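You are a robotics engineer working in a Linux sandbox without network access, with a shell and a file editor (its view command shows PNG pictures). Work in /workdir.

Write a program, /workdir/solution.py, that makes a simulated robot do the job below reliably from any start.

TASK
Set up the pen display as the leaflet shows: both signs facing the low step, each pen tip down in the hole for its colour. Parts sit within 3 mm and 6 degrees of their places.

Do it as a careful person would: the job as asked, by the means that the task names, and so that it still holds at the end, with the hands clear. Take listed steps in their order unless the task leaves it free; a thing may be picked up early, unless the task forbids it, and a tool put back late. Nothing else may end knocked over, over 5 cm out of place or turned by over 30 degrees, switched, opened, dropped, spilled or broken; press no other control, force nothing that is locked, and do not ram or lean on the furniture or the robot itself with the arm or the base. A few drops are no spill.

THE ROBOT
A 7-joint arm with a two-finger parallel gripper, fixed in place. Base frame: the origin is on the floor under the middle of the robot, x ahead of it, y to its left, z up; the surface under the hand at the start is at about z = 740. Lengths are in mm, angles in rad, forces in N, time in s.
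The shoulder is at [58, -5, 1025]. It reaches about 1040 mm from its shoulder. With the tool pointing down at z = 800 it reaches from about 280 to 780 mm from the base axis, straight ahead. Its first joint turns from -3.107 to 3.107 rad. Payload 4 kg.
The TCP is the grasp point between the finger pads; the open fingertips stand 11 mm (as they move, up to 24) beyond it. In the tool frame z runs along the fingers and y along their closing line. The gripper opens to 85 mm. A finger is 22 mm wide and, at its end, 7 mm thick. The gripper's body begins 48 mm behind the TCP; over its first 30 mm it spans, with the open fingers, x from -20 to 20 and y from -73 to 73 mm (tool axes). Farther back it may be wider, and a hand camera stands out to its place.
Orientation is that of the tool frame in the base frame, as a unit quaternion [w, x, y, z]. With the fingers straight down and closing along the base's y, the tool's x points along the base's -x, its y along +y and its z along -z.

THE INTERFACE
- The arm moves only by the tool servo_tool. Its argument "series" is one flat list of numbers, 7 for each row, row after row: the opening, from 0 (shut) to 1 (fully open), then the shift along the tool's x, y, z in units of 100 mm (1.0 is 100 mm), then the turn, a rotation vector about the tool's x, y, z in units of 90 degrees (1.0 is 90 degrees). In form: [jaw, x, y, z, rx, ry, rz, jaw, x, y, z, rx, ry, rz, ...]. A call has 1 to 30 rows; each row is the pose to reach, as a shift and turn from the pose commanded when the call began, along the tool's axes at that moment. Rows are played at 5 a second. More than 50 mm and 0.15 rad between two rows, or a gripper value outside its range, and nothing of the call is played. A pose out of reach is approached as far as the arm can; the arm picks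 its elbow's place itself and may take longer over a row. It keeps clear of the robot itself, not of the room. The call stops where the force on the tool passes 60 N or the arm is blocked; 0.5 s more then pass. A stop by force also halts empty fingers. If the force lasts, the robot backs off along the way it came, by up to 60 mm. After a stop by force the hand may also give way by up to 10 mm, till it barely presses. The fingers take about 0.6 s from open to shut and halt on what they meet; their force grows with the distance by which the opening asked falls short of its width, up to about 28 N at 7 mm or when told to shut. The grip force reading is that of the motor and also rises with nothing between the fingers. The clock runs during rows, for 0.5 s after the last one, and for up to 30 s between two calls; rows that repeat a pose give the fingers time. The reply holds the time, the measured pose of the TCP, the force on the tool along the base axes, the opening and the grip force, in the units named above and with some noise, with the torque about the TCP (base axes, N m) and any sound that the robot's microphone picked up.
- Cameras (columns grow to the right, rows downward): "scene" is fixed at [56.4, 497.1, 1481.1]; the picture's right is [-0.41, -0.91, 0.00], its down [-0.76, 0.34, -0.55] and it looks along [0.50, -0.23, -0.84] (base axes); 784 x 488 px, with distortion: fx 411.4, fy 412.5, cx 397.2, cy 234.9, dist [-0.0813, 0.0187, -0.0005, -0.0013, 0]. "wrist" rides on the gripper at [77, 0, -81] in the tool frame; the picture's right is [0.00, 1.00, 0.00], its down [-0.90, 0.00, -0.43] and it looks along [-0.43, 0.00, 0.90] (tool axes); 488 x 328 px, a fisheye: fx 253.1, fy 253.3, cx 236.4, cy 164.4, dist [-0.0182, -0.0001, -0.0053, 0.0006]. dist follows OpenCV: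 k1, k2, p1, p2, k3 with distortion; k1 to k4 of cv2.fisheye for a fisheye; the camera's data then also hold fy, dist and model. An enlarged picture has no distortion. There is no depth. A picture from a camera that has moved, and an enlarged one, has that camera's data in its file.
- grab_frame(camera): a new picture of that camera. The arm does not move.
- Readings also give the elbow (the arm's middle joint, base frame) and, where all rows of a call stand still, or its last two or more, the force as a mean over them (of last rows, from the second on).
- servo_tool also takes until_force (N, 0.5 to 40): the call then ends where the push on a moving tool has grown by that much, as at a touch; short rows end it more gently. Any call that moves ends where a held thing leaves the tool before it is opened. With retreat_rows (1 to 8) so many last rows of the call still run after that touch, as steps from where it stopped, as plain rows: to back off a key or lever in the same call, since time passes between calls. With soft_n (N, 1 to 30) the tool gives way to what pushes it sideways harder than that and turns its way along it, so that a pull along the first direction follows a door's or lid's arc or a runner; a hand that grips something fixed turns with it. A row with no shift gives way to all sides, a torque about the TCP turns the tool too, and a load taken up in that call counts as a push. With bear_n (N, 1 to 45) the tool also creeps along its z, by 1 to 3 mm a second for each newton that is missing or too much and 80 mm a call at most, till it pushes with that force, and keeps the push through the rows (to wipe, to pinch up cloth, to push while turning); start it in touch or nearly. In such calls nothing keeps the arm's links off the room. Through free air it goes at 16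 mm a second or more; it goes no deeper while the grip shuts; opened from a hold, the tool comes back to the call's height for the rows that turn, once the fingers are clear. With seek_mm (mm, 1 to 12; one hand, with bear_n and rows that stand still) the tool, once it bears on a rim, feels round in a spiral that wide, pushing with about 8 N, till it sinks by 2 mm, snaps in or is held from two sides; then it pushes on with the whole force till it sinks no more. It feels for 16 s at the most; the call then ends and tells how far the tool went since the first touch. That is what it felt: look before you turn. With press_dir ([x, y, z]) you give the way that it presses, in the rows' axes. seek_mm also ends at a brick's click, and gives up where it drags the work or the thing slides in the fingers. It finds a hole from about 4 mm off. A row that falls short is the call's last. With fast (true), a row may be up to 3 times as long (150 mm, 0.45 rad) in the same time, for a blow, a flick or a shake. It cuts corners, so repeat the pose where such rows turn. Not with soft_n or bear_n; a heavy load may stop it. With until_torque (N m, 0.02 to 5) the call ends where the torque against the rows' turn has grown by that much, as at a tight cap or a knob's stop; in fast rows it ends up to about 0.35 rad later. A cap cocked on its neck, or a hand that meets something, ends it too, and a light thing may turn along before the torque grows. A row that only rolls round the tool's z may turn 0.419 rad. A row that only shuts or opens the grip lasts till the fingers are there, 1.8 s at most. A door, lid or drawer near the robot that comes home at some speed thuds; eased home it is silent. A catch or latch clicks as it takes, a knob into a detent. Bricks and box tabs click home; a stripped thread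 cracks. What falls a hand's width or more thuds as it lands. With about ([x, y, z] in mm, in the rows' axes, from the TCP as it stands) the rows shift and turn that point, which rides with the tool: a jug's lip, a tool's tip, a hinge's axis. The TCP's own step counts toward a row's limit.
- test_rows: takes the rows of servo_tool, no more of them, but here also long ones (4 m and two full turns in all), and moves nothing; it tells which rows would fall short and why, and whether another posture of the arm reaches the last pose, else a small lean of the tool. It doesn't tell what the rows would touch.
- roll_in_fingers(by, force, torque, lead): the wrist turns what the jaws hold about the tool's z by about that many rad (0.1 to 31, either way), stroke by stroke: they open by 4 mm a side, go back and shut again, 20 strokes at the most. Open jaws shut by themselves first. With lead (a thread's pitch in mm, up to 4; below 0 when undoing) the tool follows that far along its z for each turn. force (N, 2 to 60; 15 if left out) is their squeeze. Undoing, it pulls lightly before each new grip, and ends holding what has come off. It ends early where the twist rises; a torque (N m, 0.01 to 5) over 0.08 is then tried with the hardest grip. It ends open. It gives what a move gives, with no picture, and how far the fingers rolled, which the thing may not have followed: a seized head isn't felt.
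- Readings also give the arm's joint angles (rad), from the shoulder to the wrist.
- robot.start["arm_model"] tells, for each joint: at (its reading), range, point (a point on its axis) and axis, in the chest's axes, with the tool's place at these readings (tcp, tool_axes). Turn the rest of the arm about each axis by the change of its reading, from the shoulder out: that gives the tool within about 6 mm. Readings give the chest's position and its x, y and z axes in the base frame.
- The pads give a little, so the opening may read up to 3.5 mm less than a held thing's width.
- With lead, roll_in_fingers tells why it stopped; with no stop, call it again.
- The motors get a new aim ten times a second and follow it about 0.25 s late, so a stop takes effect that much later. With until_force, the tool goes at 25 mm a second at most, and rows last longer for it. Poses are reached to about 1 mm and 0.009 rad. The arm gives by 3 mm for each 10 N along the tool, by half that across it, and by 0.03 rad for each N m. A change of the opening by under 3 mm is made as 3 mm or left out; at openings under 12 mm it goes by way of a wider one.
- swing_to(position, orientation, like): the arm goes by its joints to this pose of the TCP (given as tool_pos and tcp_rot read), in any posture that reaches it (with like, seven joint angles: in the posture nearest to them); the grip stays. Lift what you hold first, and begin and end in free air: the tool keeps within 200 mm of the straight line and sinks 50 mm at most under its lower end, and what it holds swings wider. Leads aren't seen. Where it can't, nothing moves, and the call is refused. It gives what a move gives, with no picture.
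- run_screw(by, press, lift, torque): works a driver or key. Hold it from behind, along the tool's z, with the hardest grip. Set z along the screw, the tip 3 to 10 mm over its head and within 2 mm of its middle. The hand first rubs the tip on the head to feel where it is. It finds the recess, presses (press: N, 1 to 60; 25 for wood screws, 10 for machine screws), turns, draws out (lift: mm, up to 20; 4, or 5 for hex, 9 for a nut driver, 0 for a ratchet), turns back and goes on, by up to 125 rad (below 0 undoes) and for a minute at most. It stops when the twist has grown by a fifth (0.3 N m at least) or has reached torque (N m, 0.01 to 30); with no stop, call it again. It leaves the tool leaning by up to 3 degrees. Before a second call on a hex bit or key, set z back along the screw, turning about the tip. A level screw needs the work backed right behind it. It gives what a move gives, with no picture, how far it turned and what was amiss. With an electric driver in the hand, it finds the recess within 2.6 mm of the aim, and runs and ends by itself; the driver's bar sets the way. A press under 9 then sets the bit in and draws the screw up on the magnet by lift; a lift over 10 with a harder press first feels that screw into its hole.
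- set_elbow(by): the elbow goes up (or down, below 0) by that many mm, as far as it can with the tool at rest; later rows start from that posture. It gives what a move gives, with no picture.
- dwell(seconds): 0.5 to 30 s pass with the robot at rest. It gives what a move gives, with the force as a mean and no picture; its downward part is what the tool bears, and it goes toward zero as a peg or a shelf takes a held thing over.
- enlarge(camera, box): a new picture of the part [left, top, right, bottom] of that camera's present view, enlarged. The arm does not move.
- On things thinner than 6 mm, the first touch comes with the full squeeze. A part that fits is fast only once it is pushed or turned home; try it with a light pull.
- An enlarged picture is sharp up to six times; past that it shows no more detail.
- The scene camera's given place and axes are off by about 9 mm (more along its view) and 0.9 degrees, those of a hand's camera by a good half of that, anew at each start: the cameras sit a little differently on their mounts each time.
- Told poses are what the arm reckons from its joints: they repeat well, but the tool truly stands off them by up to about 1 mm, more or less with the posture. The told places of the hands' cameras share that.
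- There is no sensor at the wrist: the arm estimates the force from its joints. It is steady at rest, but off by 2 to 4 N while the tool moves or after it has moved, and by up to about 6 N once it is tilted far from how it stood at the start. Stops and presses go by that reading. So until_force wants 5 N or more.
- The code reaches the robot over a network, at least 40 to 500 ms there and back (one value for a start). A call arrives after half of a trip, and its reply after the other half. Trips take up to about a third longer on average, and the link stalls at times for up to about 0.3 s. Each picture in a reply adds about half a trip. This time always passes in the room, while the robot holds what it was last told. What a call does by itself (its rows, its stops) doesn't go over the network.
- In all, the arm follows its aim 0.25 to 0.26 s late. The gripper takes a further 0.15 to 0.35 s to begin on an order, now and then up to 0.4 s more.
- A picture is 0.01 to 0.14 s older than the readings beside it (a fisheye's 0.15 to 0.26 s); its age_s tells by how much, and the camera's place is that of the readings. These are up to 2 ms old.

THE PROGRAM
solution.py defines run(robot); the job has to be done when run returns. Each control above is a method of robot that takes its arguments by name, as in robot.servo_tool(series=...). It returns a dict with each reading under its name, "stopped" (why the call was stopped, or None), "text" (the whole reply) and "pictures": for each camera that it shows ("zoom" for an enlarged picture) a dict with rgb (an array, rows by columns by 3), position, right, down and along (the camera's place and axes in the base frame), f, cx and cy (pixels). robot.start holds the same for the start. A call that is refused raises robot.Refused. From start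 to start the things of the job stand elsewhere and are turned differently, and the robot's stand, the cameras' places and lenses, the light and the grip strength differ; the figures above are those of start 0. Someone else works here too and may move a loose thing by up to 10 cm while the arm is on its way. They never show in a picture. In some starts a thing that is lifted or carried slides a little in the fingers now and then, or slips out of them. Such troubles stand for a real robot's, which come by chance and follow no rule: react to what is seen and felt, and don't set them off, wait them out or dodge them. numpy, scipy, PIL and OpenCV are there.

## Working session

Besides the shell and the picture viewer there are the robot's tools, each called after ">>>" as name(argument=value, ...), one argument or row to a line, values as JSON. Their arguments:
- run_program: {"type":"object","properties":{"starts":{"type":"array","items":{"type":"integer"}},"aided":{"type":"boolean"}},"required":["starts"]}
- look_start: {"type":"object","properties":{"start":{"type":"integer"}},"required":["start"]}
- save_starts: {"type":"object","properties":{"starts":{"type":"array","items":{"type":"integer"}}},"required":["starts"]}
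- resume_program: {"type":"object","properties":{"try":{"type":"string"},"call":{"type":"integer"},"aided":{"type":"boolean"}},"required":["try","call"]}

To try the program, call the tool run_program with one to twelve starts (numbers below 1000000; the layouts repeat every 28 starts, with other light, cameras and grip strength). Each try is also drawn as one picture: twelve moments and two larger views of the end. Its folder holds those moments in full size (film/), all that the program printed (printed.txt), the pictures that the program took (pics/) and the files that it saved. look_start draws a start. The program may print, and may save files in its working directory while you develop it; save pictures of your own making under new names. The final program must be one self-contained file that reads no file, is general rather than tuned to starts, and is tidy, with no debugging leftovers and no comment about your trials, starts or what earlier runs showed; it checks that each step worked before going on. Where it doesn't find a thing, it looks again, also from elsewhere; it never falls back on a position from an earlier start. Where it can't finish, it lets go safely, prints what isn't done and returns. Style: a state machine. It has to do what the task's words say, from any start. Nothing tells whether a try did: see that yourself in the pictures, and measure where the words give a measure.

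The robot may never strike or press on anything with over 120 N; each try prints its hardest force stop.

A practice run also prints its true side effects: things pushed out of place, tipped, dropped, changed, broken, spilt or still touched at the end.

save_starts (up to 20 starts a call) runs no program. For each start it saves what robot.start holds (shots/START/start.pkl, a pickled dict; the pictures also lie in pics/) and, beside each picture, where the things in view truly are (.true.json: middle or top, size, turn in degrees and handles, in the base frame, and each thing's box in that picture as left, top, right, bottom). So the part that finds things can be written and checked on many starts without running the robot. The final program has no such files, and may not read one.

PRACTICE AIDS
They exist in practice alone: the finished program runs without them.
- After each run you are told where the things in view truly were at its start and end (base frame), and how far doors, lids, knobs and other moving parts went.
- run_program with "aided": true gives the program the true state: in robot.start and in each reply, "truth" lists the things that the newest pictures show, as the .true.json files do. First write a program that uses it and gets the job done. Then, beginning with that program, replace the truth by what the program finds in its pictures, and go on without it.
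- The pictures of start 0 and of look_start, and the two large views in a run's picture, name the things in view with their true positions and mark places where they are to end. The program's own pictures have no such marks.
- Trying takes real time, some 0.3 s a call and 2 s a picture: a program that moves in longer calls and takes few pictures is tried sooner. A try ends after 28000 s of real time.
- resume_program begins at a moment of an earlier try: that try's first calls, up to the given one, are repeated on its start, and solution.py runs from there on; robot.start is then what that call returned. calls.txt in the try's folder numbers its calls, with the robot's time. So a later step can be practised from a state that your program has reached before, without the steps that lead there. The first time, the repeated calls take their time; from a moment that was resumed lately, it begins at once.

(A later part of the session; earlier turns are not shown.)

```bash
cd /workdir/dev && cat p2_vision.py
```

```text
# ---------------------------------------------------------------- vision

class View:
    """One picture with its lens. The camera stands at carrier @ mount."""

    def __init__(self, picture, carrier, mount, width=None):
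        self.lens = picture
        self.rgb = np.asarray(picture["rgb"], np.float32)
        self.carrier, self.mount, self.width = carrier, mount, width
        self.soft = cv2.GaussianBlur(self.rgb, (0, 0), 0.8)
        self.valid = np.ones(self.rgb.shape[:2], np.uint8)
        if picture.get("model") == "fisheye":
            self.valid = (cv2.blur(self.rgb.max(2), (3, 3)) > 8).astype(np.uint8)
        self.valid = cv2.erode(self.valid, np.ones((7, 7), np.uint8), borderValue=0)
        self.corner = 0.5 if "model" in picture else 0.0
        self.fields = {}

    @property
    def camera(self):
        return self.carrier @ self.mount

    def project(self, points):
        """Pixels of points given in the camera's frame."""
        lens, x, y, z = self.lens, points[..., 0], points[..., 1], points[..., 2]
        k = lens.get("dist", (0, 0, 0, 0))
        if lens.get("model") == "fisheye":
            r = np.hypot(x, y) + 1e-9
            t = np.minimum(np.arctan2(r, z), 1.4)
            t2 = t * t
            gain = t * (1 + t2 * (k[0] + t2 * (k[1] + t2 * (k[2] + t2 * k[3])))) / r
            x, y = x * gain, y * gain
        else:
            z = np.maximum(z, 1.0)
            x, y = x / z, y / z
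            r2 = np.minimum(x * x + y * y, 3.0)
            gain = 1 + r2 * (k[0] + r2 * k[1])
            x, y = (x * gain + 2 * k[2] * x * y + k[3] * (r2 + 2 * x * x),
                    y * gain + 2 * k[3] * x * y + k[2] * (r2 + 2 * y * y))
        return np.stack([lens["cx"] + lens["f"] * x, lens["cy"] + lens.get("fy", lens["f"]) * y], -1) - self.corner

    def pixels(self, points):
        return self.project(apply(inv(self.camera), points))

    def inside(self, pixels):
        h, w = self.valid.shape
        return self.valid[np.clip(pixels[..., 1], 0, h - 1).astype(int), np.clip(pixels[..., 0], 0, w - 1).astype(int)] > 0

    def field(self, blur, hue=None):
        """The picture's edges, or its likeness to a hue, blurred."""
        if (blur, hue) not in self.fields:
            sharp = edge_field(self.soft) * self.valid[..., None] if hue is None else likeness(self.soft, hue) * self.valid
            self.fields[blur, hue] = cv2.GaussianBlur(sharp, (0, 0), blur)
        return self.fields[blur, hue]

    def unhidden(self, points, others):
        """Which points are in the picture, with neither the hand nor one of the other solids in front."""
        free = self.inside(self.pixels(points))
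        eye = self.camera[:3, 3]
        if self.width is not None:
            others = list(others) + [(hand_boxes(self.width)[:-2], self.carrier, 1.0)]
        for boxes, T, margin in others:
            back = inv(T)
            free[free] = ~ray_hits(apply(back, eye), apply(back, points[free]), boxes, margin)
        return free

    def top_down(self, z, centre, half, step):
        """The picture laid onto a level plane, and the points of that plane."""
        ticks = np.arange(-half, half + step / 2, step)
        x, y = np.meshgrid(centre[0] + ticks, centre[1] + ticks)
        points = np.stack([x, y, np.full_like(x, z)], -1)
        return lookup(self.soft, self.pixels(points)), points


def lookup(image, pixels):
    """Interpolated values of an image at an array of pixels."""
    flat_pixels = pixels.reshape(-1, 2).astype(np.float32)
    count = len(flat_pixels)
    padded = np.zeros((-(-max(count, 1) // 1024) * 1024, 2), np.float32)
    padded[:count] = flat_pixels
    values = cv2.remap(image, padded.reshape(-1, 1024, 2), None, cv2.INTER_LINEAR, borderMode=cv2.BORDER_REPLICATE)
    return values.reshape(len(padded), -1)[:count].reshape(pixels.shape[:-1] + image.shape[2:])


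def edge_field(image, floor=3.5):
    """Edge direction as a doubled angle; its length nears 1 on any clear edge."""
    gx = cv2.Sobel(image, cv2.CV_32F, 1, 0, scale=0.125)
    gy = cv2.Sobel(image, cv2.CV_32F, 0, 1, scale=0.125)
    xx, yy, xy = (gx * gx).sum(2), (gy * gy).sum(2), (gx * gy).sum(2)
    energy = xx + yy + 1e-6
    size = np.sqrt(energy)
    crest = size / (cv2.dilate(size, np.ones((5, 5), np.uint8)) + 1e-6)
    return np.stack([xx - yy, 2 * xy], -1) * (crest ** 2 / (energy + floor ** 2))[..., None]


def likeness(rgb, hue):
    """How well each colour agrees with a hue, from 0 to 1."""
    hues, saturation, value = cv2.cvtColor(rgb.reshape(-1, 1, 3) / 255, cv2.COLOR_RGB2HSV)[:, 0].T
    gap = (hues - hue + 180) % 360 - 180
    return (np.exp(-(gap / 20) ** 2) * np.clip((saturation - 0.1) / 0.3, 0, 1) * (value > 0.1)).reshape(rgb.shape[:-1])


def visible_edges(shape, T, view, others):
    """The shape's edge points, with their directions, that the view should show."""
    eye = apply(inv(T), view.camera[:3, 3])
    points, tangents = shape.points, shape.tangents
    keep = np.linalg.norm(np.cross(unit(points - eye), tangents), axis=1) > 0.2
    keep &= ~ray_hits(eye, points, shape.boxes, -0.02)
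    keep[keep] = view.unhidden(apply(T, points[keep]), others)
    return points[keep], tangents[keep]


def normals_in(view, to_camera, points, tangents):
    at = view.project(apply(to_camera, points))
    along = unit(view.project(apply(to_camera, points + 0.2 * tangents)) - at)
    return at, np.stack([-along[:, 1], along[:, 0]], -1)


def find_edges(view, at, normals, reach):
    """For each point, the distance along its normal to the likeliest edge within reach, and a weight for it."""
    steps = np.arange(-reach - 1.5, reach + 1.51, 0.5)
    along = np.stack([normals[:, 1], -normals[:, 0]], -1)
    line = at[:, None] + steps[None, :, None] * normals[:, None]
    profile = sum(lookup(view.soft, line + k * along[:, None]) for k in (-1.2, 0, 1.2)) / 3
    slope = np.linalg.norm(profile[:, 2:] - profile[:, :-2], axis=2)
    before, here, after = slope[:, :-2], slope[:, 1:-1], slope[:, 2:]
    places = steps[2:-2]
    merit = np.where((here >= before) & (here > after) & (here > 2.0), np.sqrt(here), 0) * np.exp(-(places / reach) ** 2)
    rows, best = np.arange(len(at)), merit.argmax(1)
    before, here, after = before[rows, best], here[rows, best], after[rows, best]
    offset = places[best] + 0.25 * (before - after) / np.minimum(before - 2 * here + after, -1e-6)
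    found = merit[rows, best] > 0
    return np.where(found, offset, 0), np.where(found, here ** 2 / (here ** 2 + 25), 0)


def edge_terms(shape, T, view, others, reach):
    """Edge distances in one view, their weights, and how they change with a twist of the shape."""
    points, tangents = visible_edges(shape, T, view, others)
    to_camera = inv(view.camera) @ T
    at, normals = normals_in(view, to_camera, points, tangents)
    offsets, weights = find_edges(view, at, normals, reach)
    gradient = np.stack([((view.project(apply(to_camera, points + 0.01 * axis)) - at) * normals).sum(1) / 0.01
                         for axis in np.eye(3)], -1)
    return offsets, weights, np.hstack([gradient, np.cross(points, gradient)]), points


class Fit:
    """A fitted pose and the share of the expected edge points that were found. It is blind if too few were in view."""

    def __init__(self, T, share, expected):
        self.T, self.share, self.count, self.blind = T, float(share), round(share * expected), expected < 35

    def good(self, share=0.5, count=30):
        return self.share >= share and self.count >= count


def doubt(shifts, turns, frame=np.eye(4)):
    """Maps unit errors to twists of a shape that may shift and turn by so much along and about the frame's axes."""
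    axes, spread = frame[:3, :3], np.zeros((6, 6))
    spread[:3, :3], spread[3:, 3:] = axes * shifts, axes * turns
    spread[:3, 3:] = np.cross(frame[:3, 3], spread[3:, 3:].T).T
    return spread


def refine(shape, T, views, others, spread, reaches=(4, 3, 2, 1.5, 1.5), prior=None):
    """Pulls the pose onto the edges. spread is the doubt about the prior pose."""
    prior = T if prior is None else prior
    stiffness = 4.0 * np.linalg.inv(spread @ spread.T)
    offsets = weights = np.zeros(0)
    for reach in reaches:
        terms = [edge_terms(shape, T, view, others, reach) for view in views]
        offsets, weights, slopes = (np.concatenate([t[k] for t in terms]) for k in range(3))
        step, drift = np.zeros(6), twist(inv(prior) @ T)
        for scale in (reach, reach / 2, reach / 3, reach / 3):
            w = weights / (1 + ((offsets - slopes @ step) / scale) ** 2) ** 2
            step = np.linalg.solve((slopes.T * w) @ slopes + stiffness, (slopes.T * w) @ offsets - stiffness @ drift)
        offsets = offsets - slopes @ step
        T = T @ untwist(step)
    found = (np.abs(offsets) < 0.9) & (weights > 0.2)
    return Fit(T, found.mean() if len(found) else 0.0, len(found))


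def scattered(view, T, twists, points):
    """The pixels of a shape's points at each of these twists from T."""
    to_camera = inv(view.camera) @ T
    turns = (to_camera[:3, :3] @ Rotation.from_rotvec(twists[:, 3:]).as_matrix()).transpose(0, 2, 1)
    return view.project(points @ turns + apply(to_camera, twists[:, :3])[:, None])


def edge_scores(shape, T, twists, view, others, blur):
    """How well the picture's edges agree with the shape at each of these twists from T."""
    points, tangents = visible_edges(shape, T, view, others)
    if len(points) < 8:
        return np.zeros(len(twists))
    stride = 1 + len(points) // 220
    points, tangents = points[::stride], tangents[::stride]
    at = scattered(view, T, twists, points)
    along = unit(scattered(view, T, twists, points + 0.2 * tangents) - at)
    field = lookup(view.field(blur), at)
    tx, ty = along[..., 0], along[..., 1]
    return (field[..., 0] * (ty * ty - tx * tx) - field[..., 1] * 2 * tx * ty).mean(1)


def best_twists(score, spread, tries, caution=0.0):
    """Twists within the spread, best first by score(twists, blur). caution weighs against the larger ones."""
    rng, free = np.random.default_rng(0), spread.shape[1]
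    cloud = rng.normal(size=(tries, free)) * rng.uniform(0.05, 1.3, (tries, 1))
    for blur, scatter in ((3.0, 0.2), (2.0, 0.07), (1.4, 0.025), (1.4, 0.0)):
        merit = score(cloud @ spread.T, blur)
        leaders = cloud[np.argsort(caution * abs(merit.max()) * np.linalg.norm(cloud, axis=1) - merit)[:40]]
        cloud = np.vstack([leaders, np.repeat(leaders, 15, 0) + rng.normal(size=(600, free)) * scatter])
    return leaders @ spread.T


def hunt(shape, T, views, others, spread, tries=1500):
    """The best fit among poses scattered round T by spread."""
    leaders = best_twists(lambda twists, blur: sum(edge_scores(shape, T, twists, view, others, blur) for view in views),
                          spread, tries)
    fits = [refine(shape, T @ untwist(d), views, others, spread, prior=T) for d in (np.zeros(6), leaders[0], leaders[20])]
    return max(fits, key=lambda fit: fit.share * np.sqrt(fit.count))


def sweep(shape, T, view, others, half, yaws, keep=4):
    """Likely poses of a shape that lies like T, anywhere within half of T and turned by one of the yaws."""
    step = float(np.clip(np.linalg.norm(view.camera[:3, 3] - T[:3, 3]) / view.lens["f"], 1.0 + half / 300, 3.0))
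    points, tangents = apply(T, shape.points) - T[:3, 3], shape.tangents @ T[:3, :3].T
    levels, counts = np.unique(np.round(points[np.abs(tangents[:, 2]) < 0.1, 2] + 0.01), return_counts=True)
    level = levels[np.argmax(counts + 0.01 * levels)]
    chosen = (np.abs(points[:, 2] - level) < 0.6) & (np.abs(tangents[:, 2]) < 0.1)
    points, angles = points[chosen, :2], np.arctan2(tangents[chosen, 1], tangents[chosen, 0]) + np.pi / 2
    radius = int(np.linalg.norm(points, axis=1).max() / step) + 2
    image, plane = view.top_down(T[2, 3] + level, T[:2, 3], half + radius * step, step)
    seen = view.unhidden(plane.reshape(-1, 3), others).reshape(plane.shape[:2])
    field = cv2.GaussianBlur(edge_field(image) * seen[..., None], (0, 0), 1.2).astype(np.float32)
    best, best_yaw = None, None
    for yaw in yaws:
        c, s = np.cos(yaw), np.sin(yaw)
        cells = np.round(points @ np.array([[c, s], [-s, c]]) / step).astype(int) + radius
        stencil = np.zeros((2 * radius + 1, 2 * radius + 1, 2), np.float32)
        np.add.at(stencil, (cells[:, 1], cells[:, 0]),
                  np.stack([np.cos(2 * (angles + yaw)), np.sin(2 * (angles + yaw))], -1))
        score = cv2.matchTemplate(field, stencil, cv2.TM_CCORR)
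        if best is None:
            best, best_yaw = score, np.full(score.shape, yaw)
        best_yaw[score > best] = yaw
        best = np.maximum(best, score)
    poses = []
    for _ in range(keep):
        row, column = np.unravel_index(best.argmax(), best.shape)
        found = flat(0, 0, 0, best_yaw[row, column]) @ T
        found[:3, 3] = [*plane[row + radius, column + radius, :2], T[2, 3]]
        poses.append(found)
        cv2.circle(best, (int(column), int(row)), int(12 / step), -1e9, -1)
    return poses
```

```bash
cd /workdir/dev && cat p3_arm.py p4_world.py
```

```text
# ---------------------------------------------------------------- arm and cameras

class Trouble(Exception):
    """A step did not work out."""


def reading_pose(reply):
    w, x, y, z = reply["tcp_rot"]
    return pose(reply["tool_pos"], Rotation.from_quat([x, y, z, w]).as_rotvec())


def camera_pose(picture):
    axes = np.array([picture["right"], picture["down"], picture["along"]], float).T
    return pose(picture["position"], Rotation.from_matrix(axes).as_rotvec())


class Arm:
    """Moves the tool to poses in the base frame. T is where it stands, aim where it would if nothing pushed it."""

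    known = True

    def __init__(self, robot):
        self.robot = robot
        self.jaw = 1.0
        self.note(robot.start)
        self.aim = self.T
        model = robot.start["arm_model"]
        shoulder, elbow, wrist = (np.array(model["point"][k], float) for k in (1, 3, 5))
        self.shoulder = np.array([*model["point"][0][:2], shoulder[2]]) + robot.start["chest position"]
        self.wrist = np.array([0, 0, -np.linalg.norm(wrist - model["tcp"])])
        self.span = np.linalg.norm(elbow - shoulder) + np.linalg.norm(wrist - elbow) - 10

    def note(self, reply):
        self.reply = reply
        self.T = reading_pose(reply)
        self.width = float(reply["grip_width"])
        self.force = np.array(reply["force"], float)
        self.joints = np.array(reply["joint angles"], float)

    @property
    def holding(self):
        return self.jaw == 0 and self.width > 1.5 and "left the tool" not in str(self.reply["stopped"])

    def series(self, poses):
        back, rows = inv(self.aim), []
        for T in poses:
            d = twist(back @ T)
            rows += [self.jaw, *d[:3] / 100, *d[3:] / (np.pi / 2)]
        return [float(v) for v in rows]

    def play(self, poses, touching=False, **options):
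        """Runs through the poses. Tells whether the last one was reached without a stop."""
        for k in range(0, len(poses), 20):
            part = poses[k:k + 20]
            self.note(self.robot.servo_tool(series=self.series(part), **options))
            stopped = bool(self.reply["stopped"])
            unfinished = k + 20 < len(poses)
            self.aim = part[-1] if (touching or unfinished) and not stopped else self.T
            if self.jaw == 0 and not self.holding:
                raise Trouble("the fingers are empty")
            if stopped:
                return False
        return True

    def line(self, goal, step=25.0, start=None):
        start = self.aim if start is None else start
        turn = Rotation.from_matrix(goal[:3, :3] @ start[:3, :3].T).as_rotvec()
        way = goal[:3, 3] - start[:3, 3]
        n = int(max(1, np.ceil(np.linalg.norm(way) / step), np.ceil(np.linalg.norm(turn) / 0.135)))
        return [shift(*way * k / n) @ turn_about(start[:3, 3], turn * k / n) @ start for k in range(1, n + 1)]

    def move(self, goal, step=25.0, **options):
        return self.play(self.line(goal, step) + [goal], **options)

    def open_to(self, width, goal=None):
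        self.jaw = float(np.clip(width / 85, 0, 1))
        self.play([self.aim if goal is None else goal] * 3, touching=True)

    def keep_elbow_up(self):
        if self.reply["elbow"][2] < self.shoulder[2] + 130 and self.stretch(self.T) < -60:
            log("  elbow", self.reply["elbow"], self.joints)  #dbg
            self.note(self.robot.set_elbow(by=300))
            self.aim = self.T
            log("  elbow", self.reply["elbow"], self.joints)  #dbg

    def roll_at(self, goal):
        """The wrist's roll at the goal, with the camera facing away from the robot as zero."""
        return wrap(yaw_of(goal) - np.arctan2(goal[1, 3], goal[0, 3]))

    def stretch(self, T):
        """By how much the tool at T would be beyond easy reach; below zero if it is within."""
        return np.linalg.norm(apply(T, self.wrist) - self.shoulder) - self.span

    def headroom(self, T):
        """How far the tool can rise from T."""
        way = apply(T, self.wrist) - self.shoulder
        return np.sqrt(max(self.span ** 2 - way[0] ** 2 - way[1] ** 2, 0)) - way[2]

    def reachable(self, T, pivot=None):
        """T, tipped toward the robot about the pivot or the TCP by as much as it takes to reach it."""
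        pivot = T[:3, 3] if pivot is None else pivot
        axis = unit(np.cross(pivot - self.shoulder, UP))
        tipped = (turn_about(pivot, axis * lean) @ T for lean in np.arange(0, 1.0, 0.02))
        return next((E for E in tipped if self.stretch(E) <= 0), T)

    def crossing(self, start, goal):
        """Poses on a way between two poses that keeps off the robot's stand and the wrist within its range."""
        sweep_angle = wrap(np.arctan2(goal[1, 3], goal[0, 3]) - np.arctan2(start[1, 3], start[0, 3]))
        roll = self.joints[6] + wrap(self.roll_at(start) - self.joints[6])
        slack = np.clip(self.joints[6] - roll, -0.3, 0.3)
        spin = wrap(self.roll_at(goal) + slack) - slack - roll + sweep_angle
        if abs(spin) > 5.5 and abs(roll + wrap(spin) - sweep_angle) < np.pi + 0.15:
            spin = wrap(spin)
        tilt = twist(inv(flat(0, 0, 0, spin) @ start) @ goal)[3:]
        way = goal[:3, 3] - start[:3, 3]
        n = int(max(2, np.ceil(np.linalg.norm(way) / 29), np.ceil((abs(spin) + np.linalg.norm(tilt)) / 0.13)))
        least = min(300, *(np.linalg.norm(E[:2, 3] - self.shoulder[:2]) for E in (start, goal)))
        poses = []
        for s in np.arange(n + 1) / n:
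            T = flat(0, 0, 0, spin * s) @ start @ pose(turn=tilt * s)
            T[:3, 3] = start[:3, 3] + way * s
            out = T[:2, 3] - self.shoulder[:2]
            T[:2, 3] = self.shoulder[:2] + unit(out) * max(np.linalg.norm(out), least)
            poses.append(T)
        return poses

    def through(self, poses, step=30.0):
        """The poses with so many between them that no row is too long."""
        rows, last = [], self.aim
        for T in poses:
            rows += self.line(T, step, last)
            last = T
        return rows


class Eyes:
    """Takes pictures and keeps the hand camera's true place on the hand."""

    def __init__(self, robot, arm):
        self.robot, self.arm = robot, arm
        first = robot.start["pictures"]["wrist"]
        self.told_mount = inv(arm.T) @ camera_pose(first)
        self.mount = self.told_mount
        self.lens = self.hand_view(first)

    def hand_view(self, picture):
        return View(picture, camera_pose(picture) @ inv(self.told_mount), self.mount, self.arm.width)

    def wide(self):
        return self.hand_view(self.robot.grab_frame(camera="wrist")["pictures"]["wrist"])

    def close(self, shape, T, others, margin=10):
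        """An enlarged picture of the hand camera that holds what it can see of the shape."""
        self.lens.carrier, self.lens.mount, self.lens.width = self.arm.T, self.mount, self.arm.width
        points, _ = visible_edges(shape, T, self.lens, others)
        if not len(points):
            return self.wide()
        pixels = self.lens.pixels(apply(T, points))
        size = np.array(self.lens.valid.shape[::-1], float)
        low, high = np.clip(pixels.min(0) - margin, 0, size), np.clip(pixels.max(0) + margin, 0, size)
        half = np.clip((high - low) / 2, 45, 160)
        middle = np.clip((low + high) / 2, half, size - half)
        box = [float(v) for v in (*(middle - half), *(middle + half))]
        return self.hand_view(self.robot.enlarge(camera="wrist", box=box)["pictures"]["zoom"])


def calibrate(views, poses, mount):
    """The hand camera's mount and the base's pose that agree best with all views of the base.

    poses holds the base as fitted to each view alone."""
    readings = []
    for view, T in zip(views, poses):
        offsets, weights, _, points = edge_terms(BASE, T, view, [], 1.5)
        at, normals = normals_in(view, inv(view.camera) @ T, *visible_edges(BASE, T, view, []))
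        readings.append((view, points, at + offsets[:, None] * normals, normals, weights))
    start = flat(*np.mean([T[:2, 3] for T in poses], 0), TABLE_Z + 24, yaw_of(poses[0]))
    weights = np.concatenate([r[4] for r in readings])
    spread = np.array([5, 5, 5, 0.012, 0.012, 0.012, 20, 20, 0.15, 1e-4, 1e-4, 0.1])

    def misses(x):
        base, eye = start @ untwist(x[6:]), mount @ untwist(x[:6])
        return np.concatenate([((view.project(apply(inv(view.carrier @ eye) @ base, points)) - seen) * normals).sum(1)
                               for view, points, seen, normals, _ in readings])

    x = np.zeros(12)
    for scale in (100, 10, 3, 1.5, 1, 1, 1):
        miss = misses(x)
        slopes = np.stack([(misses(x + 1e-5 * axis) - miss) / 1e-5 for axis in np.eye(12)], -1)
        w = 0.1 * weights / (1 + (miss / scale) ** 2)
        x -= np.linalg.solve((slopes.T * w) @ slopes + np.diag(spread ** -2.0), (slopes.T * w) @ miss + x / spread ** 2)
    return mount @ untwist(x[:6]), start @ untwist(x[6:]), float(np.percentile(np.abs(misses(x)[weights > 0.2]), 85))



# ---------------------------------------------------------------- the things on the table

class Thing:
    """Something with a shape. Its pose is local, in the frame of the holder that it rests on, if it has one."""

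    def __init__(self, name, shape):
        self.name, self.shape, self.holder, self.local = name, shape, None, None

    @property
    def known(self):
        return self.local is not None and (self.holder is None or self.holder.known)

    @property
    def T(self):
        return self.local if self.holder is None else self.holder.T @ self.local

    @property
    def centre(self):
        return apply(self.T, self.shape.middle)

    def set(self, T):
        self.local = T if self.holder is None else inv(self.holder.T) @ T


class Holder(Thing):
    """The base or a board: it lies level on the table, with its top at this height."""

    def __init__(self, name, shape, outline, height):
        super().__init__(name, shape)
        self.outline, self.height = outline, height

    def set(self, T):
        self.local = flat(T[0, 3], T[1, 3], np.clip(T[2, 3], self.height - 1.5, self.height + 1.5), yaw_of(T))


class Seat:
    """A place for a part on a holder.

    Heights count from the seated part: it first touches at sink and is surely in below caught. The hand aims
    for drop, with the part's top tipped toward the front by tilt."""

    def __init__(self, holder, local, sink=0.0, caught=4.0, drop=-1.5, tilt=0.0):
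        self.holder, self.local = holder, local
        self.sink, self.caught, self.drop, self.tilt = sink, caught, drop, tilt

    @property
    def T(self):
        return self.holder.T @ self.local


class Part(Thing):
    """A piece of the display, due at this step. seat is its place on the base; place is the seat that it now sits in."""

    def __init__(self, name, step, kind, place, seat, hue=None):
        super().__init__(name, kind.shape)
        self.step, self.kind, self.seat, self.hue = step, kind, seat, hue
        self.place = self.last_pose = None
        self.troubles = 0
        if place:
            self.sit(place, place.local)

    @property
    def done(self):
        return self.place is self.seat

    def sit(self, place, local):
        self.place, self.holder, self.local = place, place.holder, local

    def rest_on(self, holder, T):
        self.place, self.holder = None, holder
        self.set(T)

    def lose(self):
        if self.known:
            self.last_pose = self.T
        self.place = self.holder = self.local = None


class Grasp:
    """The tool's pose in the part's frame, the part's width there and the gaps for taking it and for letting go."""

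    def __init__(self, T, widths, cost=0.0):
        self.T, self.widths, self.cost = T, widths, cost
        self.width, self.opening, self.parting = widths


class Kind:
    """How a sort of part is handled.

    play is the doubt about it in its seat; spins are the turns about its upright axis that leave it the same;
    lies are the turns from upright to the ways it can lie on the table; a fit with a share of clear_fit leaves no doubt."""

    def __init__(self, shape, grasps, play, spins, lies, clear_fit=0.78):
        self.shape, self.grasps, self.play, self.spins, self.lies = shape, grasps, play, spins, lies
        self.clear_fit = clear_fit
        self.points = np.vstack([box_points(box) for box in shape.boxes])
        self.balance = np.unique(np.round(self.points / 7), axis=0).mean(0) * 7

    def alike(self, A, B):
        """Whether the part takes up much the same room at both poses."""
        a, b = apply(A, self.points[::9]), apply(B, self.points)
        return np.linalg.norm(a[:, None] - b, axis=2).min(1).max() < 9

    def lying(self, lie, x, y, z, yaw=0.0):
        """Its pose when it lies in this way on a surface at height z, with its centre of mass over x, y."""
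        T = pose(turn=lie) @ shift(*-self.balance)
        return flat(x, y, z - apply(T, self.shape.points)[:, 2].min(), yaw) @ T

    def upper_face(self, T):
        """A frame on top of the lying part, over its centre of mass, with x along its length and z out of it."""
        along = T[:3, np.argmax(self.shape.high - self.shape.low)]
        up = UP if self.shape is PEN else T[:3, np.argmax(np.abs(T[2, :3]))]
        across = unit(np.cross(up * np.sign(up[2]), along))
        frame = shift(*apply(T, self.balance))
        frame[:3, :3] = np.stack([along, across, np.cross(along, across)], -1)
        return frame @ shift(0, 0, 5.5 if self.shape is PEN else apply(inv(frame) @ T, self.points)[:, 2].max())


def both_ends(x, z, widths, lean=0.0, cost=0.0):
    """Grasps across a long part with the camera toward either end."""
    return [Grasp(flat(0, 0, 0, yaw) @ hand_down((x, 0, z), 0, lean), widths, cost) for yaw in HALF_TURNS]


def lying_grasps(frames, widths, thickness):
    """Grasps with the fingertips on a part that lies down; the slanted ones can stand it up.

    In each frame x points up from the lying part and z toward the end that will be on top."""
    grasps, reach = [], finger_reach(widths[0])
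    for slant in (0.65, 0.92, np.pi / 2, 2.0):
        for camera, sign in ((0, 1), (np.pi, -1)):
            hand = hand_down((0, 0, 0), camera, sign * slant) @ shift(0, 0, 6 - reach)
            lowest = apply(hand, [(11, 0, reach), (-11, 0, reach)])[:, 0].min()
            grasps += [Grasp(frame @ shift(0.5 - thickness / 2 - lowest) @ hand, widths, 14) for frame in frames]
    return grasps


def side_grasps():
    """Best is the grasp over the centre of mass, leaning away from the post; the others need less reach."""
    places = [(16, 72, 0.4, 0), (16, 72, 0.52, 2)] + [(-22, z, lean, 5 + 10 * lean + (z - 42) / 20)
                                                      for lean in (0, 0.12, 0.24, 0.36, 0.48) for z in (42, 60)]
    return ([Grasp(hand_down((0, y, z), -np.pi / 2, lean), (6, 22, 20), cost) for y, z, lean, cost in places]
            + lying_grasps([flat(0, 57, z, yaw) for z in (112, 160) for yaw in HALF_TURNS], (22, 34, 32), 6))


def rail_grasps():
    """Best is the deep grasp; the others need less room."""
    places = [(-6, 15.8, 45, 0), (-6, 21.5, 46, 3), (-6, 21.5, 42, 4), (-30, 21.5, 42, 6), (30, 21.5, 42, 6)]
    return [grasp for x, z, opening, cost in places for grasp in both_ends(x, z, (36, opening, min(opening, 44)), 0, cost)]


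def sign_grasps(height, z, widths):
    frames = [flat(0, 0, height / 2, yaw) @ pose(turn=(0, np.pi / 2, 0)) @ flat(0, 0, 0, face)
              for yaw in HALF_TURNS for face in (np.pi / 2, -np.pi / 2)]
    return ([grasp for x in (4, 30, 55) for lean in (0, 0.2, -0.2, 0.4, -0.4, 0.6, -0.6)
             for grasp in both_ends(x, z + 8 * abs(lean), widths, lean, x / 20 + 5 * abs(lean))]
            + lying_grasps(frames, (height, height + 10, height + 8), 4))


HALF_TURNS, QUARTER_TURNS, EIGHTH_TURNS = (np.arange(n) * 2 * np.pi / n for n in (2, 4, 8))
UPRIGHT, X_UP, X_DOWN = (0, 0, 0), (0, -np.pi / 2, 0), (0, np.pi / 2, 0)
Y_UP, Y_DOWN = (np.pi / 2, 0, 0), (-np.pi / 2, 0, 0)
SIGN_PLAY = doubt([1.5, 1.5, 0.7], [0.03, 0.003, 0.008])

SIDES = Kind(SIDE, side_grasps(), doubt([1.5, 1.5, 0.7], [0.004, 0.012, 0.01]), [0], [X_UP, X_DOWN])
RISERS = Kind(RISER, both_ends(-6, 30, (36, 52, 44)) + both_ends(-6, 42, (36, 48, 44), 0, 3) + both_ends(-6, 50, (36, 43, 44), 0, 6),
              doubt([2, 2, 1], [0.01, 0.01, 0.02]), HALF_TURNS, [UPRIGHT], 0.65)
RAILS = Kind(RAIL, rail_grasps(), doubt([2, 2, 0.7], [0.005, 0.005, 0.02]), HALF_TURNS, [UPRIGHT])
PRICES = Kind(PRICE, sign_grasps(32, 36, (4, 20, 8)), SIGN_PLAY, [0], [Y_UP, Y_DOWN])
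HEADERS = Kind(HEADER, sign_grasps(50, 41, (4, 20, 18)), SIGN_PLAY, [0], [Y_UP, Y_DOWN])
PENS = Kind(PEN, [Grasp(hand_down((0, 0, 134), yaw), (11, 28, 19)) for yaw in QUARTER_TURNS]
            + lying_grasps([shift(0, 0, z) for z in (30, 60, 90, 122)], (11, 24, 19), 11),
            doubt([1, 1, 1], [0.02, 0.02, 1e-4], shift(0, 0, 40)), QUARTER_TURNS, [X_UP])
STAND = (SIDES, RISERS, RAILS)

RISER_HUE = 182

# The leaflet's pens, back row first, with their hue in degrees and their seats.
PEN_SEATS = [("green", 147, (-40, 24, 25.5)), ("blue", 220, (0, 24, 25.5)), ("purple", 263, (40, 24, 25.5)),
             ("red", 354, (-40, -22, -6.5)), ("gold", 39, (0, -22, -6.5)), ("pink", 330, (40, -22, -6.5))]


class World:
    """What is known of the table's things. The parts are listed in the leaflet's order.

    rests are the boards' seats for each kind; spots are where a part can be laid down or stood on end for a new grasp."""

    def __init__(self, hand):
        self.hand = hand
        base = self.base = Holder("base", BASE, BASE, TABLE_Z + 24)
        parts_board = self.parts_board = Holder("parts board", PARTS_BOARD, PARTS_BOARD, TABLE_Z + 18)
        pen_board = self.pen_board = Holder("pen board", PEN_BOARD, PARTS_BOARD, TABLE_Z + 18)
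        self.holders = [base, pen_board, parts_board]
        side_slots = [Seat(parts_board, shift(x, 55, 0), 14) for x in (0, -75)]
        rail_rests = [Seat(parts_board, shift(0, y, 8), 2) for y in (-109, -52)]
        sign_slots = [Seat(pen_board, shift(0, y, -8), 8, 5.5) for y in (40, 105)]
        sockets = [Seat(pen_board, shift(x, y, 0), 40, 25, drop=2) for y in (-100, -40) for x in (-60, 0, 60)]
        self.rests = {SIDES: side_slots, RISERS: [], RAILS: rail_rests, PRICES: sign_slots, HEADERS: sign_slots,
                      PENS: sockets}
        self.spots = {kind: [Seat(holder, kind.lying(lie, x, y, 0, yaw)) for lie in kind.lies for yaw in yaws]
                      for kind, holder, x, y, yaws in ((SIDES, base, 30, 0, EIGHTH_TURNS),
                                                       (RISERS, parts_board, 0, 62, ()), (RAILS, parts_board, 0, 62, ()),
                                                       (PRICES, parts_board, 0, 62, EIGHTH_TURNS),
                                                       (HEADERS, parts_board, 0, 62, EIGHTH_TURNS),
                                                       (PENS, parts_board, 0, 55, QUARTER_TURNS[1::2]))}
        for kind in (PRICES, HEADERS):
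            self.spots[kind] += [Seat(parts_board, kind.lying(end, 0, 55, -14, yaw), 14, 8)
                                 for end in (X_UP, X_DOWN) for yaw in QUARTER_TURNS[1::2]]
        self.riser = Part("riser", 2, RISERS, None, Seat(base, shift(0, 24, -6), 6, 2.5), RISER_HUE)
        self.signs = [Part("price sign", 5, PRICES, sign_slots[0], Seat(base, shift(0, -54, 4), 22, 10.5, 4, 0.07)),
                      Part("header sign", 5, HEADERS, sign_slots[1], Seat(base, shift(0, 57, 164), 26, 9.5))]
        self.pens = [Part(f"{colour} pen", 6, PENS, socket, Seat(base, shift(*at), 63, 45, 2), hue)
                     for (colour, hue, at), socket in zip(PEN_SEATS, sockets)]
        self.parts = [Part("left side", 1, SIDES, side_slots[0], Seat(base, shift(-75, 0, 0), 14)),
                      Part("right side", 1, SIDES, side_slots[1], Seat(base, shift(75, 0, 0), 14)),
                      self.riser,
                      Part("low rail", 3, RAILS, rail_rests[0], Seat(base, shift(0, -22, 48), 12)),
                      Part("high rail", 4, RAILS, rail_rests[1], Seat(base, shift(0, 24, 80), 12)),
                      *self.signs, *self.pens]

    def free(self, seats):
        return [seat for seat in seats if all(part.place is not seat for part in self.parts)]

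    def seats_for(self, part):
        """The free seats on the boards and the base that the part would fit."""
        return self.free(self.rests[part.kind] + [other.seat for other in self.parts if other.kind is part.kind])

    def stopovers(self, part):
        """The rests and spots that have room for the part."""
        return [seat for seat in self.free(self.rests[part.kind]) + self.spots[part.kind]
                if self.gap(apply(seat.T, part.kind.points), part, seat.holder) > 3]

    def dressed(self, holder):
        """The holder with the parts in its seats as one shape, and what else may hide it."""
        load = [part for part in self.parts if part.holder is holder and part.place]
        shape = joined([(holder.shape, (0, 0, 0))] + [(part.shape, part.place.local[:3, 3]) for part in load])
        return shape, self.solids(holder, *load)

    def standing(self, *left_out):
        return [t for t in self.holders + self.parts if t.known and t not in left_out and t.holder is not self.hand]

    def solids(self, *left_out):
        """What may hide edges in a picture."""
        things = [t for t in self.holders + self.parts if t.known and t not in left_out]
        return [(t.shape.boxes, t.T, -0.3 if t in self.holders else 2.2 if t.shape is PEN else 0.6) for t in things]

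    def gap(self, points, *left_out, most=30.0):
        """The least distance of the points from the table and the things on it, up to most; below zero inside of one."""
        columns = np.ascontiguousarray(points.T)
        least = min(most, columns[2].min() - TABLE_Z)
        for thing in self.standing(*left_out):
            T, boxes, margin = thing.T, thing.shape.boxes, 1.5 * max(least, 0) + 3
            corners = apply(T, thing.shape.corners)
            near = ((columns > corners.min(0)[:, None] - margin) & (columns < corners.max(0)[:, None] + margin)).all(0)
            if near.any():
                local = apply(inv(T), points[near]).T
                outside = np.maximum(boxes[:, 0, :, None] - local, local - boxes[:, 1, :, None]).max(1)
                least = min(least, outside.min() - 1.6 * (thing.shape is PEN))
        return least

    def can_be_at(self, part, T):
        """Whether the part can be at T: in or at one of its seats, or not sunk into the table or a holder."""
        seats = self.seats_for(part) + [spot for spot in self.spots[part.kind] if spot.sink]
        return (any(apart(seat.T, T)[0] < 35 and seat.T[:3, 2] @ T[:3, 2] > 0.7 for seat in seats)
                or self.gap(apply(T, part.kind.points), *self.parts) > -3.5)

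    def rested(self, part, T):
        """T made level and set onto the table or a holder, if the part is so near to lying there."""
        points = part.kind.points
        for lie in part.kind.lies:
            up = T[:3, :3] @ pose(turn=lie)[2, :3]
            if up[2] > np.cos(0.045):
                level = turn_about(apply(T, part.kind.balance), np.cross(up, UP)) @ T
                clearance = self.gap(apply(level, points) + 6 * UP, *self.parts) - 6 - 1.65 * (part.kind is PENS)
                if abs(clearance) < 4:
                    return shift(0, 0, -clearance) @ level
        return T

    def fallen(self, part, T):
        """Where the part would meet something if it fell from T without turning."""
        points = apply(T, part.kind.points)
        return shift(0, 0, -next(h for h in range(0, 1500, 2) if self.gap(points - h * UP, part) < 1)) @ T

    def lift_to_free(self, part, T):
        """How far the part must rise from T to be free of what it sits in or on."""
        points = apply(T, part.kind.points)
        return 5 + next((h for h in range(6, 76, 2) if self.gap(points + h * UP, part) > 1.5), 76)

    def lift_needed(self, points, margin=25.0):
        """How far the points must rise to pass over everything."""
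        lift = TABLE_Z + 75 - points[:, 2].min()
        for thing in self.standing():
            level = flat(*thing.T[:3, 3], yaw_of(thing.T))
            local = apply(inv(level), points)
            corners = apply(inv(level) @ thing.T, thing.shape.corners).reshape(-1, 8, 3)
            for low, high in zip(corners.min(1), corners.max(1)):
                over = ((local[:, :2] > low[:2] - margin) & (local[:, :2] < high[:2] + margin)).all(1)
                if over.any():
                    lift = max(lift, high[2] + 18 - local[over, 2].min())
        return lift
```

```bash
cd /workdir/dev && cat p5_look.py p6_move.py
```

```text
# ---------------------------------------------------------------- finding things

ROUGH = doubt([5, 5, 8], [0.015, 0.015, 0.05])
ON_TABLE = doubt([2, 2, 0.6], [0.002, 0.002, 0.012])
ASKEW = doubt([4, 4, 4], [0.1, 0.1, 0.06])


def ranked(fits):
    return sorted(fits, key=lambda fit: -fit.share ** 2 * np.sqrt(fit.count))


def find_level(holder, shape, centre, half, views, others, spread):
    """The best fit of a holder, dressed as shape, that lies within half of centre. Its outline fits either way round."""
    def either_way(T, views):
        return [refine(shape, T @ flat(0, 0, 0, flip), views, others, spread) for flip in HALF_TURNS]

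    level, yaws = shift(*centre[:2], holder.height), np.arange(0, np.pi, 0.05)
    fits = [fit for view in views for T in sweep(holder.outline, level, view, others, half, yaws, 6)
            for fit in either_way(T, [view])]
    return ranked(either_way(hunt(shape, ranked(fits)[0].T, views, others, spread).T, views))[0]


def fit_steps(T, view, others, tool):
    """A side in the fingers shows only its rim: the edges across it tell how it has slid, the others how it leans."""
    slides = doubt([3, 0, 5], [0, 0.08, 0], tool)[:, [0, 2, 4]]
    slide = best_twists(lambda twists, blur: edge_scores(SIDE_STEPS, T, twists, view, others, blur), slides, 6000, 0.08)[0]
    return hunt(SIDE, T @ untwist(slide), [view], others, doubt([0.01, 0.6, 0.01], [0.006, 1e-4, 0.006], tool), 300)


def pen_samples(eye):
    """Points on a pen's coloured part, and points just outside of that part's outline as it is seen from eye."""
    heights = np.r_[21.5:32:1.5, 32:128:6, 128:144.5:1]
    axis, radii = heights[:, None] * UP, np.interp(heights, *PEN_COLOURED)[:, None]
    side = unit(np.cross(UP, eye))
    spokes = [np.cos(angle) * side + np.sin(angle) * np.cross(UP, side) for angle in EIGHTH_TURNS]
    inside = np.vstack([axis + k * (radii - 1.2) * side for k in (-1, 0, 1)])
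    around = np.vstack([axis + (radii + 1.5) * spoke for spoke in spokes]
                       + [z * UP + r * spoke for z, r in ((18.5, 4), (16.5, 4), (146.5, 1.5)) for spoke in spokes])
    rays = around[:, None] + unit(around - eye)[:, None] * np.arange(-30, 31, 1.5)[:, None]
    covered = np.hypot(rays[..., 0], rays[..., 1]) < np.interp(rays[..., 2], *PEN_COLOURED, left=-1, right=-1) + 0.7
    return inside, around[~covered.any(1)]


def fit_pen(hue, T, views, others, spread, tries=1500):
    """A pen's glitter blurs its edges, so it is fitted by its colour. The colour's contrast stands for the share."""
    samples = [(view, [points[view.unhidden(apply(T, points), others)]
                       for points in pen_samples(apply(inv(T), view.camera[:3, 3]))]) for view in views]

    def score(twists, blur):
        total = np.zeros(len(twists))
        for view, pair in samples:
            if min(map(len, pair)) >= 12:
                inside, outside = (lookup(view.field(blur, hue), scattered(view, T, twists, p)).mean(1) for p in pair)
                total += inside - outside
        return total / len(views)

    best = best_twists(score, spread, tries, 0.01)[:1]
    found = T @ untwist(best[0])
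    in_view = sum(view.unhidden(apply(found, np.arange(20.0, 145.0)[:, None] * UP), others).sum() for view in views)
    return Fit(found, np.sqrt(max(score(best, 1.0)[0], 0.0) * 1.2), in_view)


def pen_colour(hue, T, views, others):
    """How well the upper end of a pen at T, where it doesn't mirror the light, agrees with the hue."""
    points = apply(T, np.arange(122.0, 145.0, 0.5)[:, None] * UP)
    colours = np.vstack([lookup(view.soft, view.pixels(points[view.unhidden(points, others)])) for view in views])
    return float(likeness(colours, hue).mean()) if len(colours) else 0.0


def hue_patches(view, hue, z, width, others):
    """The larger patches of this hue that are less wide than width, each as points at height z."""
    image, plane = view.top_down(z, view.camera[:2, 3], 560, 2.0)
    mask = cv2.morphologyEx(likeness(image, hue), cv2.MORPH_TOPHAT, np.ones((width // 2, width // 2))) > 0.25
    mask[mask] = view.unhidden(plane[mask], others)
    count, labels = cv2.connectedComponents(cv2.morphologyEx(mask.astype(np.uint8), cv2.MORPH_CLOSE, np.ones((3, 3))))
    sizes = np.bincount(labels.ravel())
    return [plane[labels == k] for k in sorted(range(1, count), key=lambda k: -sizes[k])[:5] if sizes[k] > 80]


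def loosely(part):
    """The doubt about a part that may lean on something."""
    middle = shift(*part.shape.middle)
    return doubt([12, 12, 14], [0.25, 0.25, 1e-4], middle) if part.kind is PENS else doubt([5] * 3, [0.14] * 3, middle)


def fit_near(part, T, views, others, spread, tries=1500):
    if part.kind is PENS:
        return fit_pen(part.hue, T, views, others, spread, tries)
    return hunt(part.shape, T, views, others, spread, tries)


def lying_poses(part, view, others):
    """Poses in which the view may show the part lying on the table or on a holder."""
    kind, poses = part.kind, []
    if kind is PENS:
        for patch in hue_patches(view, part.hue, TABLE_Z + 45, 26, others):
            along = np.linalg.svd(patch - patch.mean(0), full_matrices=False)[2][0]
            middle = patch.mean(0)
            for z in (TABLE_Z + 6, TABLE_Z + 45):
                at = middle + (middle - view.camera[:3, 3]) * (middle[2] - z - 5) / (view.camera[2, 3] - middle[2])
                poses.append(kind.lying(X_UP, *at[:2], z, np.arctan2(along[1], along[0])))
        return poses
    areas = [(view.camera[:2, 3], 330)] if part.hue is None else \
        [(patch.mean(0)[:2], 50) for patch in hue_patches(view, part.hue, TABLE_Z + 45, 110, others)]
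    poses = [T for centre, half in areas for lie in kind.lies for z in (TABLE_Z, TABLE_Z + 22) for T in
             sweep(part.shape, kind.lying(lie, *centre, z), view, others, half, np.arange(0, 6.28, 0.06))]
    return [fit.T for fit in ranked(refine(part.shape, T, [view], others, ASKEW) for T in poses)[:6]]


def guess_poses(part, view, world):
    """Fits of a lost part to the view, best first: lying loose, in a seat or under the place where it was last."""
    others, last = world.solids(part), part.last_pose
    seated = [min((seat.T @ flat(0, 0, 0, spin) for spin in HALF_TURNS), key=lambda T: apart(T, last)[1])
              for seat in world.seats_for(part)]
    fits = [fit_near(part, T, [view], others, loosely(part), 3000)
            for T in seated + [world.fallen(part, last)] + lying_poses(part, view, others)]
    return ranked(fit for fit in fits if fit.good(0.5) and world.can_be_at(part, fit.T)
                  and np.linalg.norm(apply(fit.T, part.shape.middle)[:2]) < 900)


def fit_loose(part, T, views, others):
    """The part's pose near T, from close views. A pen may lie either way round, a sign on either face."""
    def closing_in(T, scales):
        for scale in scales:
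            fit = fit_near(part, T, views, others, scale * loosely(part), int(1500 + 4500 * scale))
            T = fit.T
        return fit

    fit = closing_in(T, (1.5, 1, 0.3) if part.kind is PENS else (1, 0.3))
    if part.kind is PENS:
        fits = [closing_in(fit.T @ turn_about((0, 0, 82.5), (flip, 0, 0)), (0.3, 0.1)) for flip in HALF_TURNS]
        log("  loose", [round(fit.share, 3) for fit in fits])  #dbg
        fit = max(fits, key=lambda fit: fit.share)
    if part.kind in (PRICES, HEADERS) and not faces_front(part.shape, fit.T, views, others):
        fit.T = fit.T @ flat(0, 0, 0, np.pi)
    return fit


def faces_front(sign, T, views, others):
    """Whether a sign at T has its print on the front. Print makes the brightness of a face vary."""
    x, z = np.meshgrid(np.arange(-65.0, 65.0, 0.7), np.arange(12.0, sign.high[2] - 5, 0.7))
    votes = 0.0
    for view in views:
        facing = -unit(apply(inv(T), view.camera[:3, 3]) - sign.middle)[1]
        points = apply(T, np.stack([x, np.full_like(x, -2 * np.sign(facing)), z], -1))
        seen = view.unhidden(points.reshape(-1, 3), others).reshape(x.shape)
        grey = lookup(view.soft, view.pixels(points)).mean(2)
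        steps = np.abs(grey[:, 3:] - grey[:, :-3])[seen[:, 3:] & seen[:, :-3]]
        if len(steps) > 300:
            log("  print", round(facing, 2), steps.mean() / (grey.mean() + 20))  #dbg
            votes += facing * np.clip(steps.mean() / (grey.mean() + 20) / 0.026 - 1, -1, 1)
    return votes >= 0


# ---------------------------------------------------------------- moving among the things

DRAG_OPENING = 36


class Transfer:
    """One move of a part: the grasp, the seat that it goes to and its pose there, in the holder's frame."""

    def __init__(self, grasp, seat, seated, cost):
        self.grasp, self.seat, self.seated, self.cost = grasp, seat, seated, cost

    @property
    def T(self):
        return self.seat.holder.T @ self.seated


class Mover:
    """Chooses poses and ways for the hand that keep clear of the things and within the arm's reach."""

    def __init__(self, arm, world):
        self.arm, self.world = arm, world

    def body(self, T):
        """Points all over the hand at T and what it holds, with room for that to slide and swing down."""
        points = [apply(T, hand_points(round(self.arm.width))[::3])]
        for part in self.world.parts:
            if part.holder is self.arm:
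                overhang = np.linalg.norm((apply(T @ part.local, part.kind.balance) - apply(T, (0, 0, 10)))[:2])
                points += [apply(T @ part.local, part.kind.points) - sag * UP for sag in (0, 20 + 1.6 * overhang)]
        return np.vstack(points)

    def rising(self, T, height):
        """The way up from T: straight as far as the arm reaches, then tipping."""
        return [T, shift(0, 0, np.clip(self.arm.headroom(T), 0, max(height, 0))) @ T,
                self.arm.reachable(shift(0, 0, max(height, 0)) @ T)]

    def sinking(self, T):
        """The way down to T from the hand's present height."""
        return self.rising(T, self.arm.aim[2, 3] - T[2, 3])[::-1]

    def above(self, T, least, margin):
        """T raised until the hand is over all that stands within margin of it."""
        return self.rising(T, max(least, self.world.lift_needed(self.body(T), margin)))[-1]

    def vantage(self, target, yaw, distance):
        """A pose from which the hand camera has the target in the clear part of its picture."""
        target = np.asarray(target, float)
        for far in distance + 30 * np.arange(8):
            T = self.arm.reachable(hand_down(target + (far - 81) * UP, yaw) @ shift(0.27 * far - 77), target)
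            if self.world.gap(self.body(T)) > 20:
                break
        return T

    def legs_to(self, goal):
        """The way to the goal: straight if that is free, else over the things between and then down.

        The elbow may sink where the hand tips much, so that is done high up."""
        arm, world = self.arm, self.world
        path = arm.crossing(arm.aim, goal)
        tipping = max(goal[2, 2], arm.aim[2, 2]) > -0.7 and apart(goal, arm.aim)[1] > 0.3
        if not tipping and all(world.gap(self.body(T)) >= 30 and arm.stretch(T) < 2 for T in path):
            return [path]
        level = max(TABLE_Z + 330 * tipping, *(T[2, 3] + max(world.lift_needed(self.body(T)), 0) for T in path))
        for height in level + np.array([0, 20, 40, 70]):
            across = [arm.reachable(shift(0, 0, height - T[2, 3]) @ T) for T in path]
            if all(world.gap(self.body(T)) >= 14 for T in across):
                break
        log("  way", round(min(world.gap(self.body(T)) for T in across), 1), "level", round(height))  #dbg
        return [self.rising(arm.aim, height - arm.aim[2, 3]) + across, self.rising(goal, height - goal[2, 3])[::-1]]

    def travel(self, goal):
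        arm = self.arm
        for _ in range(2):
            for leg in self.legs_to(goal):
                if not arm.play(arm.through(leg) + leg[-1:]):
                    log("  travel stop", arm.reply["stopped"], arm.joints)  #dbg
                    if np.linalg.norm(arm.force) > 15:
                        raise Trouble("the hand met something on its way")
                    break
                arm.keep_elbow_up()
            distance, angle = apart(goal, arm.T)
            if distance < 5 and angle < 0.04:
                return
            log("  travel miss", distance, angle, arm.reply["stopped"], arm.joints)  #dbg
        raise Trouble("the hand did not get there")

    # ---- choosing grasps

    def hand_cost(self, part, T, opening, lift):
        """How awkward it is to have the hand at T, and to come and go; infinite where it lacks room or reach."""
        stretch, roll = self.arm.stretch(shift(0, 0, lift) @ T), abs(self.arm.roll_at(T))
        if T[2, 2] > -0.45 or stretch > 7:
            return np.inf
        points, gap = apply(T, hand_points(opening)), 2.0
        for up, back in ((1.5, 0), (1.5, 15), (6, 24), (20, 0), (30, 30)):
            gap = self.world.gap(points + up * UP - back * T[:3, 2], part, most=gap)
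            if gap < -1:
                return np.inf
        return 2 - gap + 0.3 * max(stretch + 5, 0) + 0.15 * roll + 2 * max(roll - 2.7, 0)

    def puts(self, part, seat, grasps, onward):
        """The moves into the seat. onward(T) is the cost of what has to follow from there."""
        for spin in part.kind.spins if seat.local[2, 2] > 0.9 else [0]:
            seated = seat.local @ flat(0, 0, 0, spin)
            rest = onward(seat.holder.T @ seated)
            for grasp in grasps if rest < np.inf else ():
                hand = seat.holder.T @ shift(0, -60 * seat.tilt) @ seated @ grasp.T
                cost = self.hand_cost(part, hand, grasp.parting, seat.sink + 8)
                looks_back = 1 + (seated @ grasp.T)[1, 0] if seat is part.seat else 0
                if cost < np.inf:
                    yield Transfer(grasp, seat, seated, rest + cost + grasp.cost + 3 * looks_back)

    def cheapest(self, part, T, moves):
        """The cheapest of the moves for a part at T, with its whole cost; infinite if none can take it there."""
        lift, best = self.world.lift_to_free(part, T), (np.inf, None)
        for move in moves:
            if move.cost < best[0]:
                cost = move.cost + self.hand_cost(part, T @ move.grasp.T, move.grasp.opening, lift)
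                best = min(best, (cost, move), key=lambda option: option[0])
        return best

    def routes(self, part, grasps):
        """Yields the moves into the part's seat, then those that come one, two and three new grasps before them."""
        seats, moves = [part.seat], None
        for _ in range(4):
            later = moves and [move for move in moves if move.grasp in part.kind.grasps]
            found = [move for seat in seats for move in self.puts(
                part, seat, grasps, lambda T: 0.0 if later is None else self.cheapest(part, T, later)[0])]
            moves = list({move.grasp: move for move in sorted(found, key=lambda move: -move.cost)}.values())[::-1]
            yield moves
            seats = self.world.stopovers(part)

    def plan(self, part):
        """The part's next move: to its seat or, where no grasp serves at both ends, to a stopover. None if there is none."""
        options = (self.cheapest(part, part.T, moves) for moves in self.routes(part, part.kind.grasps))
        return next((move for cost, move in options if cost < np.inf), None)

    def replan(self, part, grasp):
        """The next move of a part that is held in this grasp. None if there is none."""
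        return next((move for moves in self.routes(part, part.kind.grasps + [grasp]) for move in moves
                     if move.grasp is grasp), None)

    def drag_way(self, part):
        """Where the fingertips press on a lying part that they can't get round, and the step to drag it by; or None.

        They press behind its middle, so that its leading edge doesn't dig in. A pen goes only along its length."""
        world, top, points = self.world, part.kind.upper_face(part.T), apply(part.T, part.kind.points)
        if top[2, 2] < 0.9 or np.ptp(points @ top[:3, 2]) > 40:
            return None
        if part.kind is PENS:
            angles, holds = HALF_TURNS, [(yaw, 0, edge) for yaw in QUARTER_TURNS[1::2] for edge in (0, 7, -7)]
        else:
            angles = EIGHTH_TURNS[[2, 6, 0, 4, 1, 3, 5, 7]]
            holds = [(yaw, lean, 11 * np.sign(lean)) for yaw in (QUARTER_TURNS if part.kind is SIDES else QUARTER_TURNS[1::2])
                     for lean in (0.15, -0.15, 0.4, -0.4, 0.6, -0.6)]
        moves = [move for moves in self.routes(part, part.kind.grasps) for move in moves]
        room = min(world.gap(points + 3 * UP, part), 1.0)
        for length in (16, 30, 45, 60, 80, 110):
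            for way in (np.array([np.cos(angle), np.sin(angle), 0]) for angle in angles):
                steps = [shift(*top[:3, :3] @ way * length * k) for k in (0, 0.4, 0.8, 1)]
                if (all(world.gap(apply(step, points) + 3 * UP, part) >= room for step in steps)
                        and all(self.cheapest(part, step @ part.T, moves)[0] < np.inf for step in steps[2:])):
                    hands = [top @ hand_down(-9 * way, yaw, lean) @ shift(-edge, 0, -finger_reach(DRAG_OPENING))
                             for yaw, lean, edge in holds]
                    costs = [sum(self.hand_cost(part, step @ hand, DRAG_OPENING, 0) for step in steps) for hand in hands]
                    if min(costs) < np.inf:
                        return hands[np.argmin(costs)], steps[-1]
        return None
```

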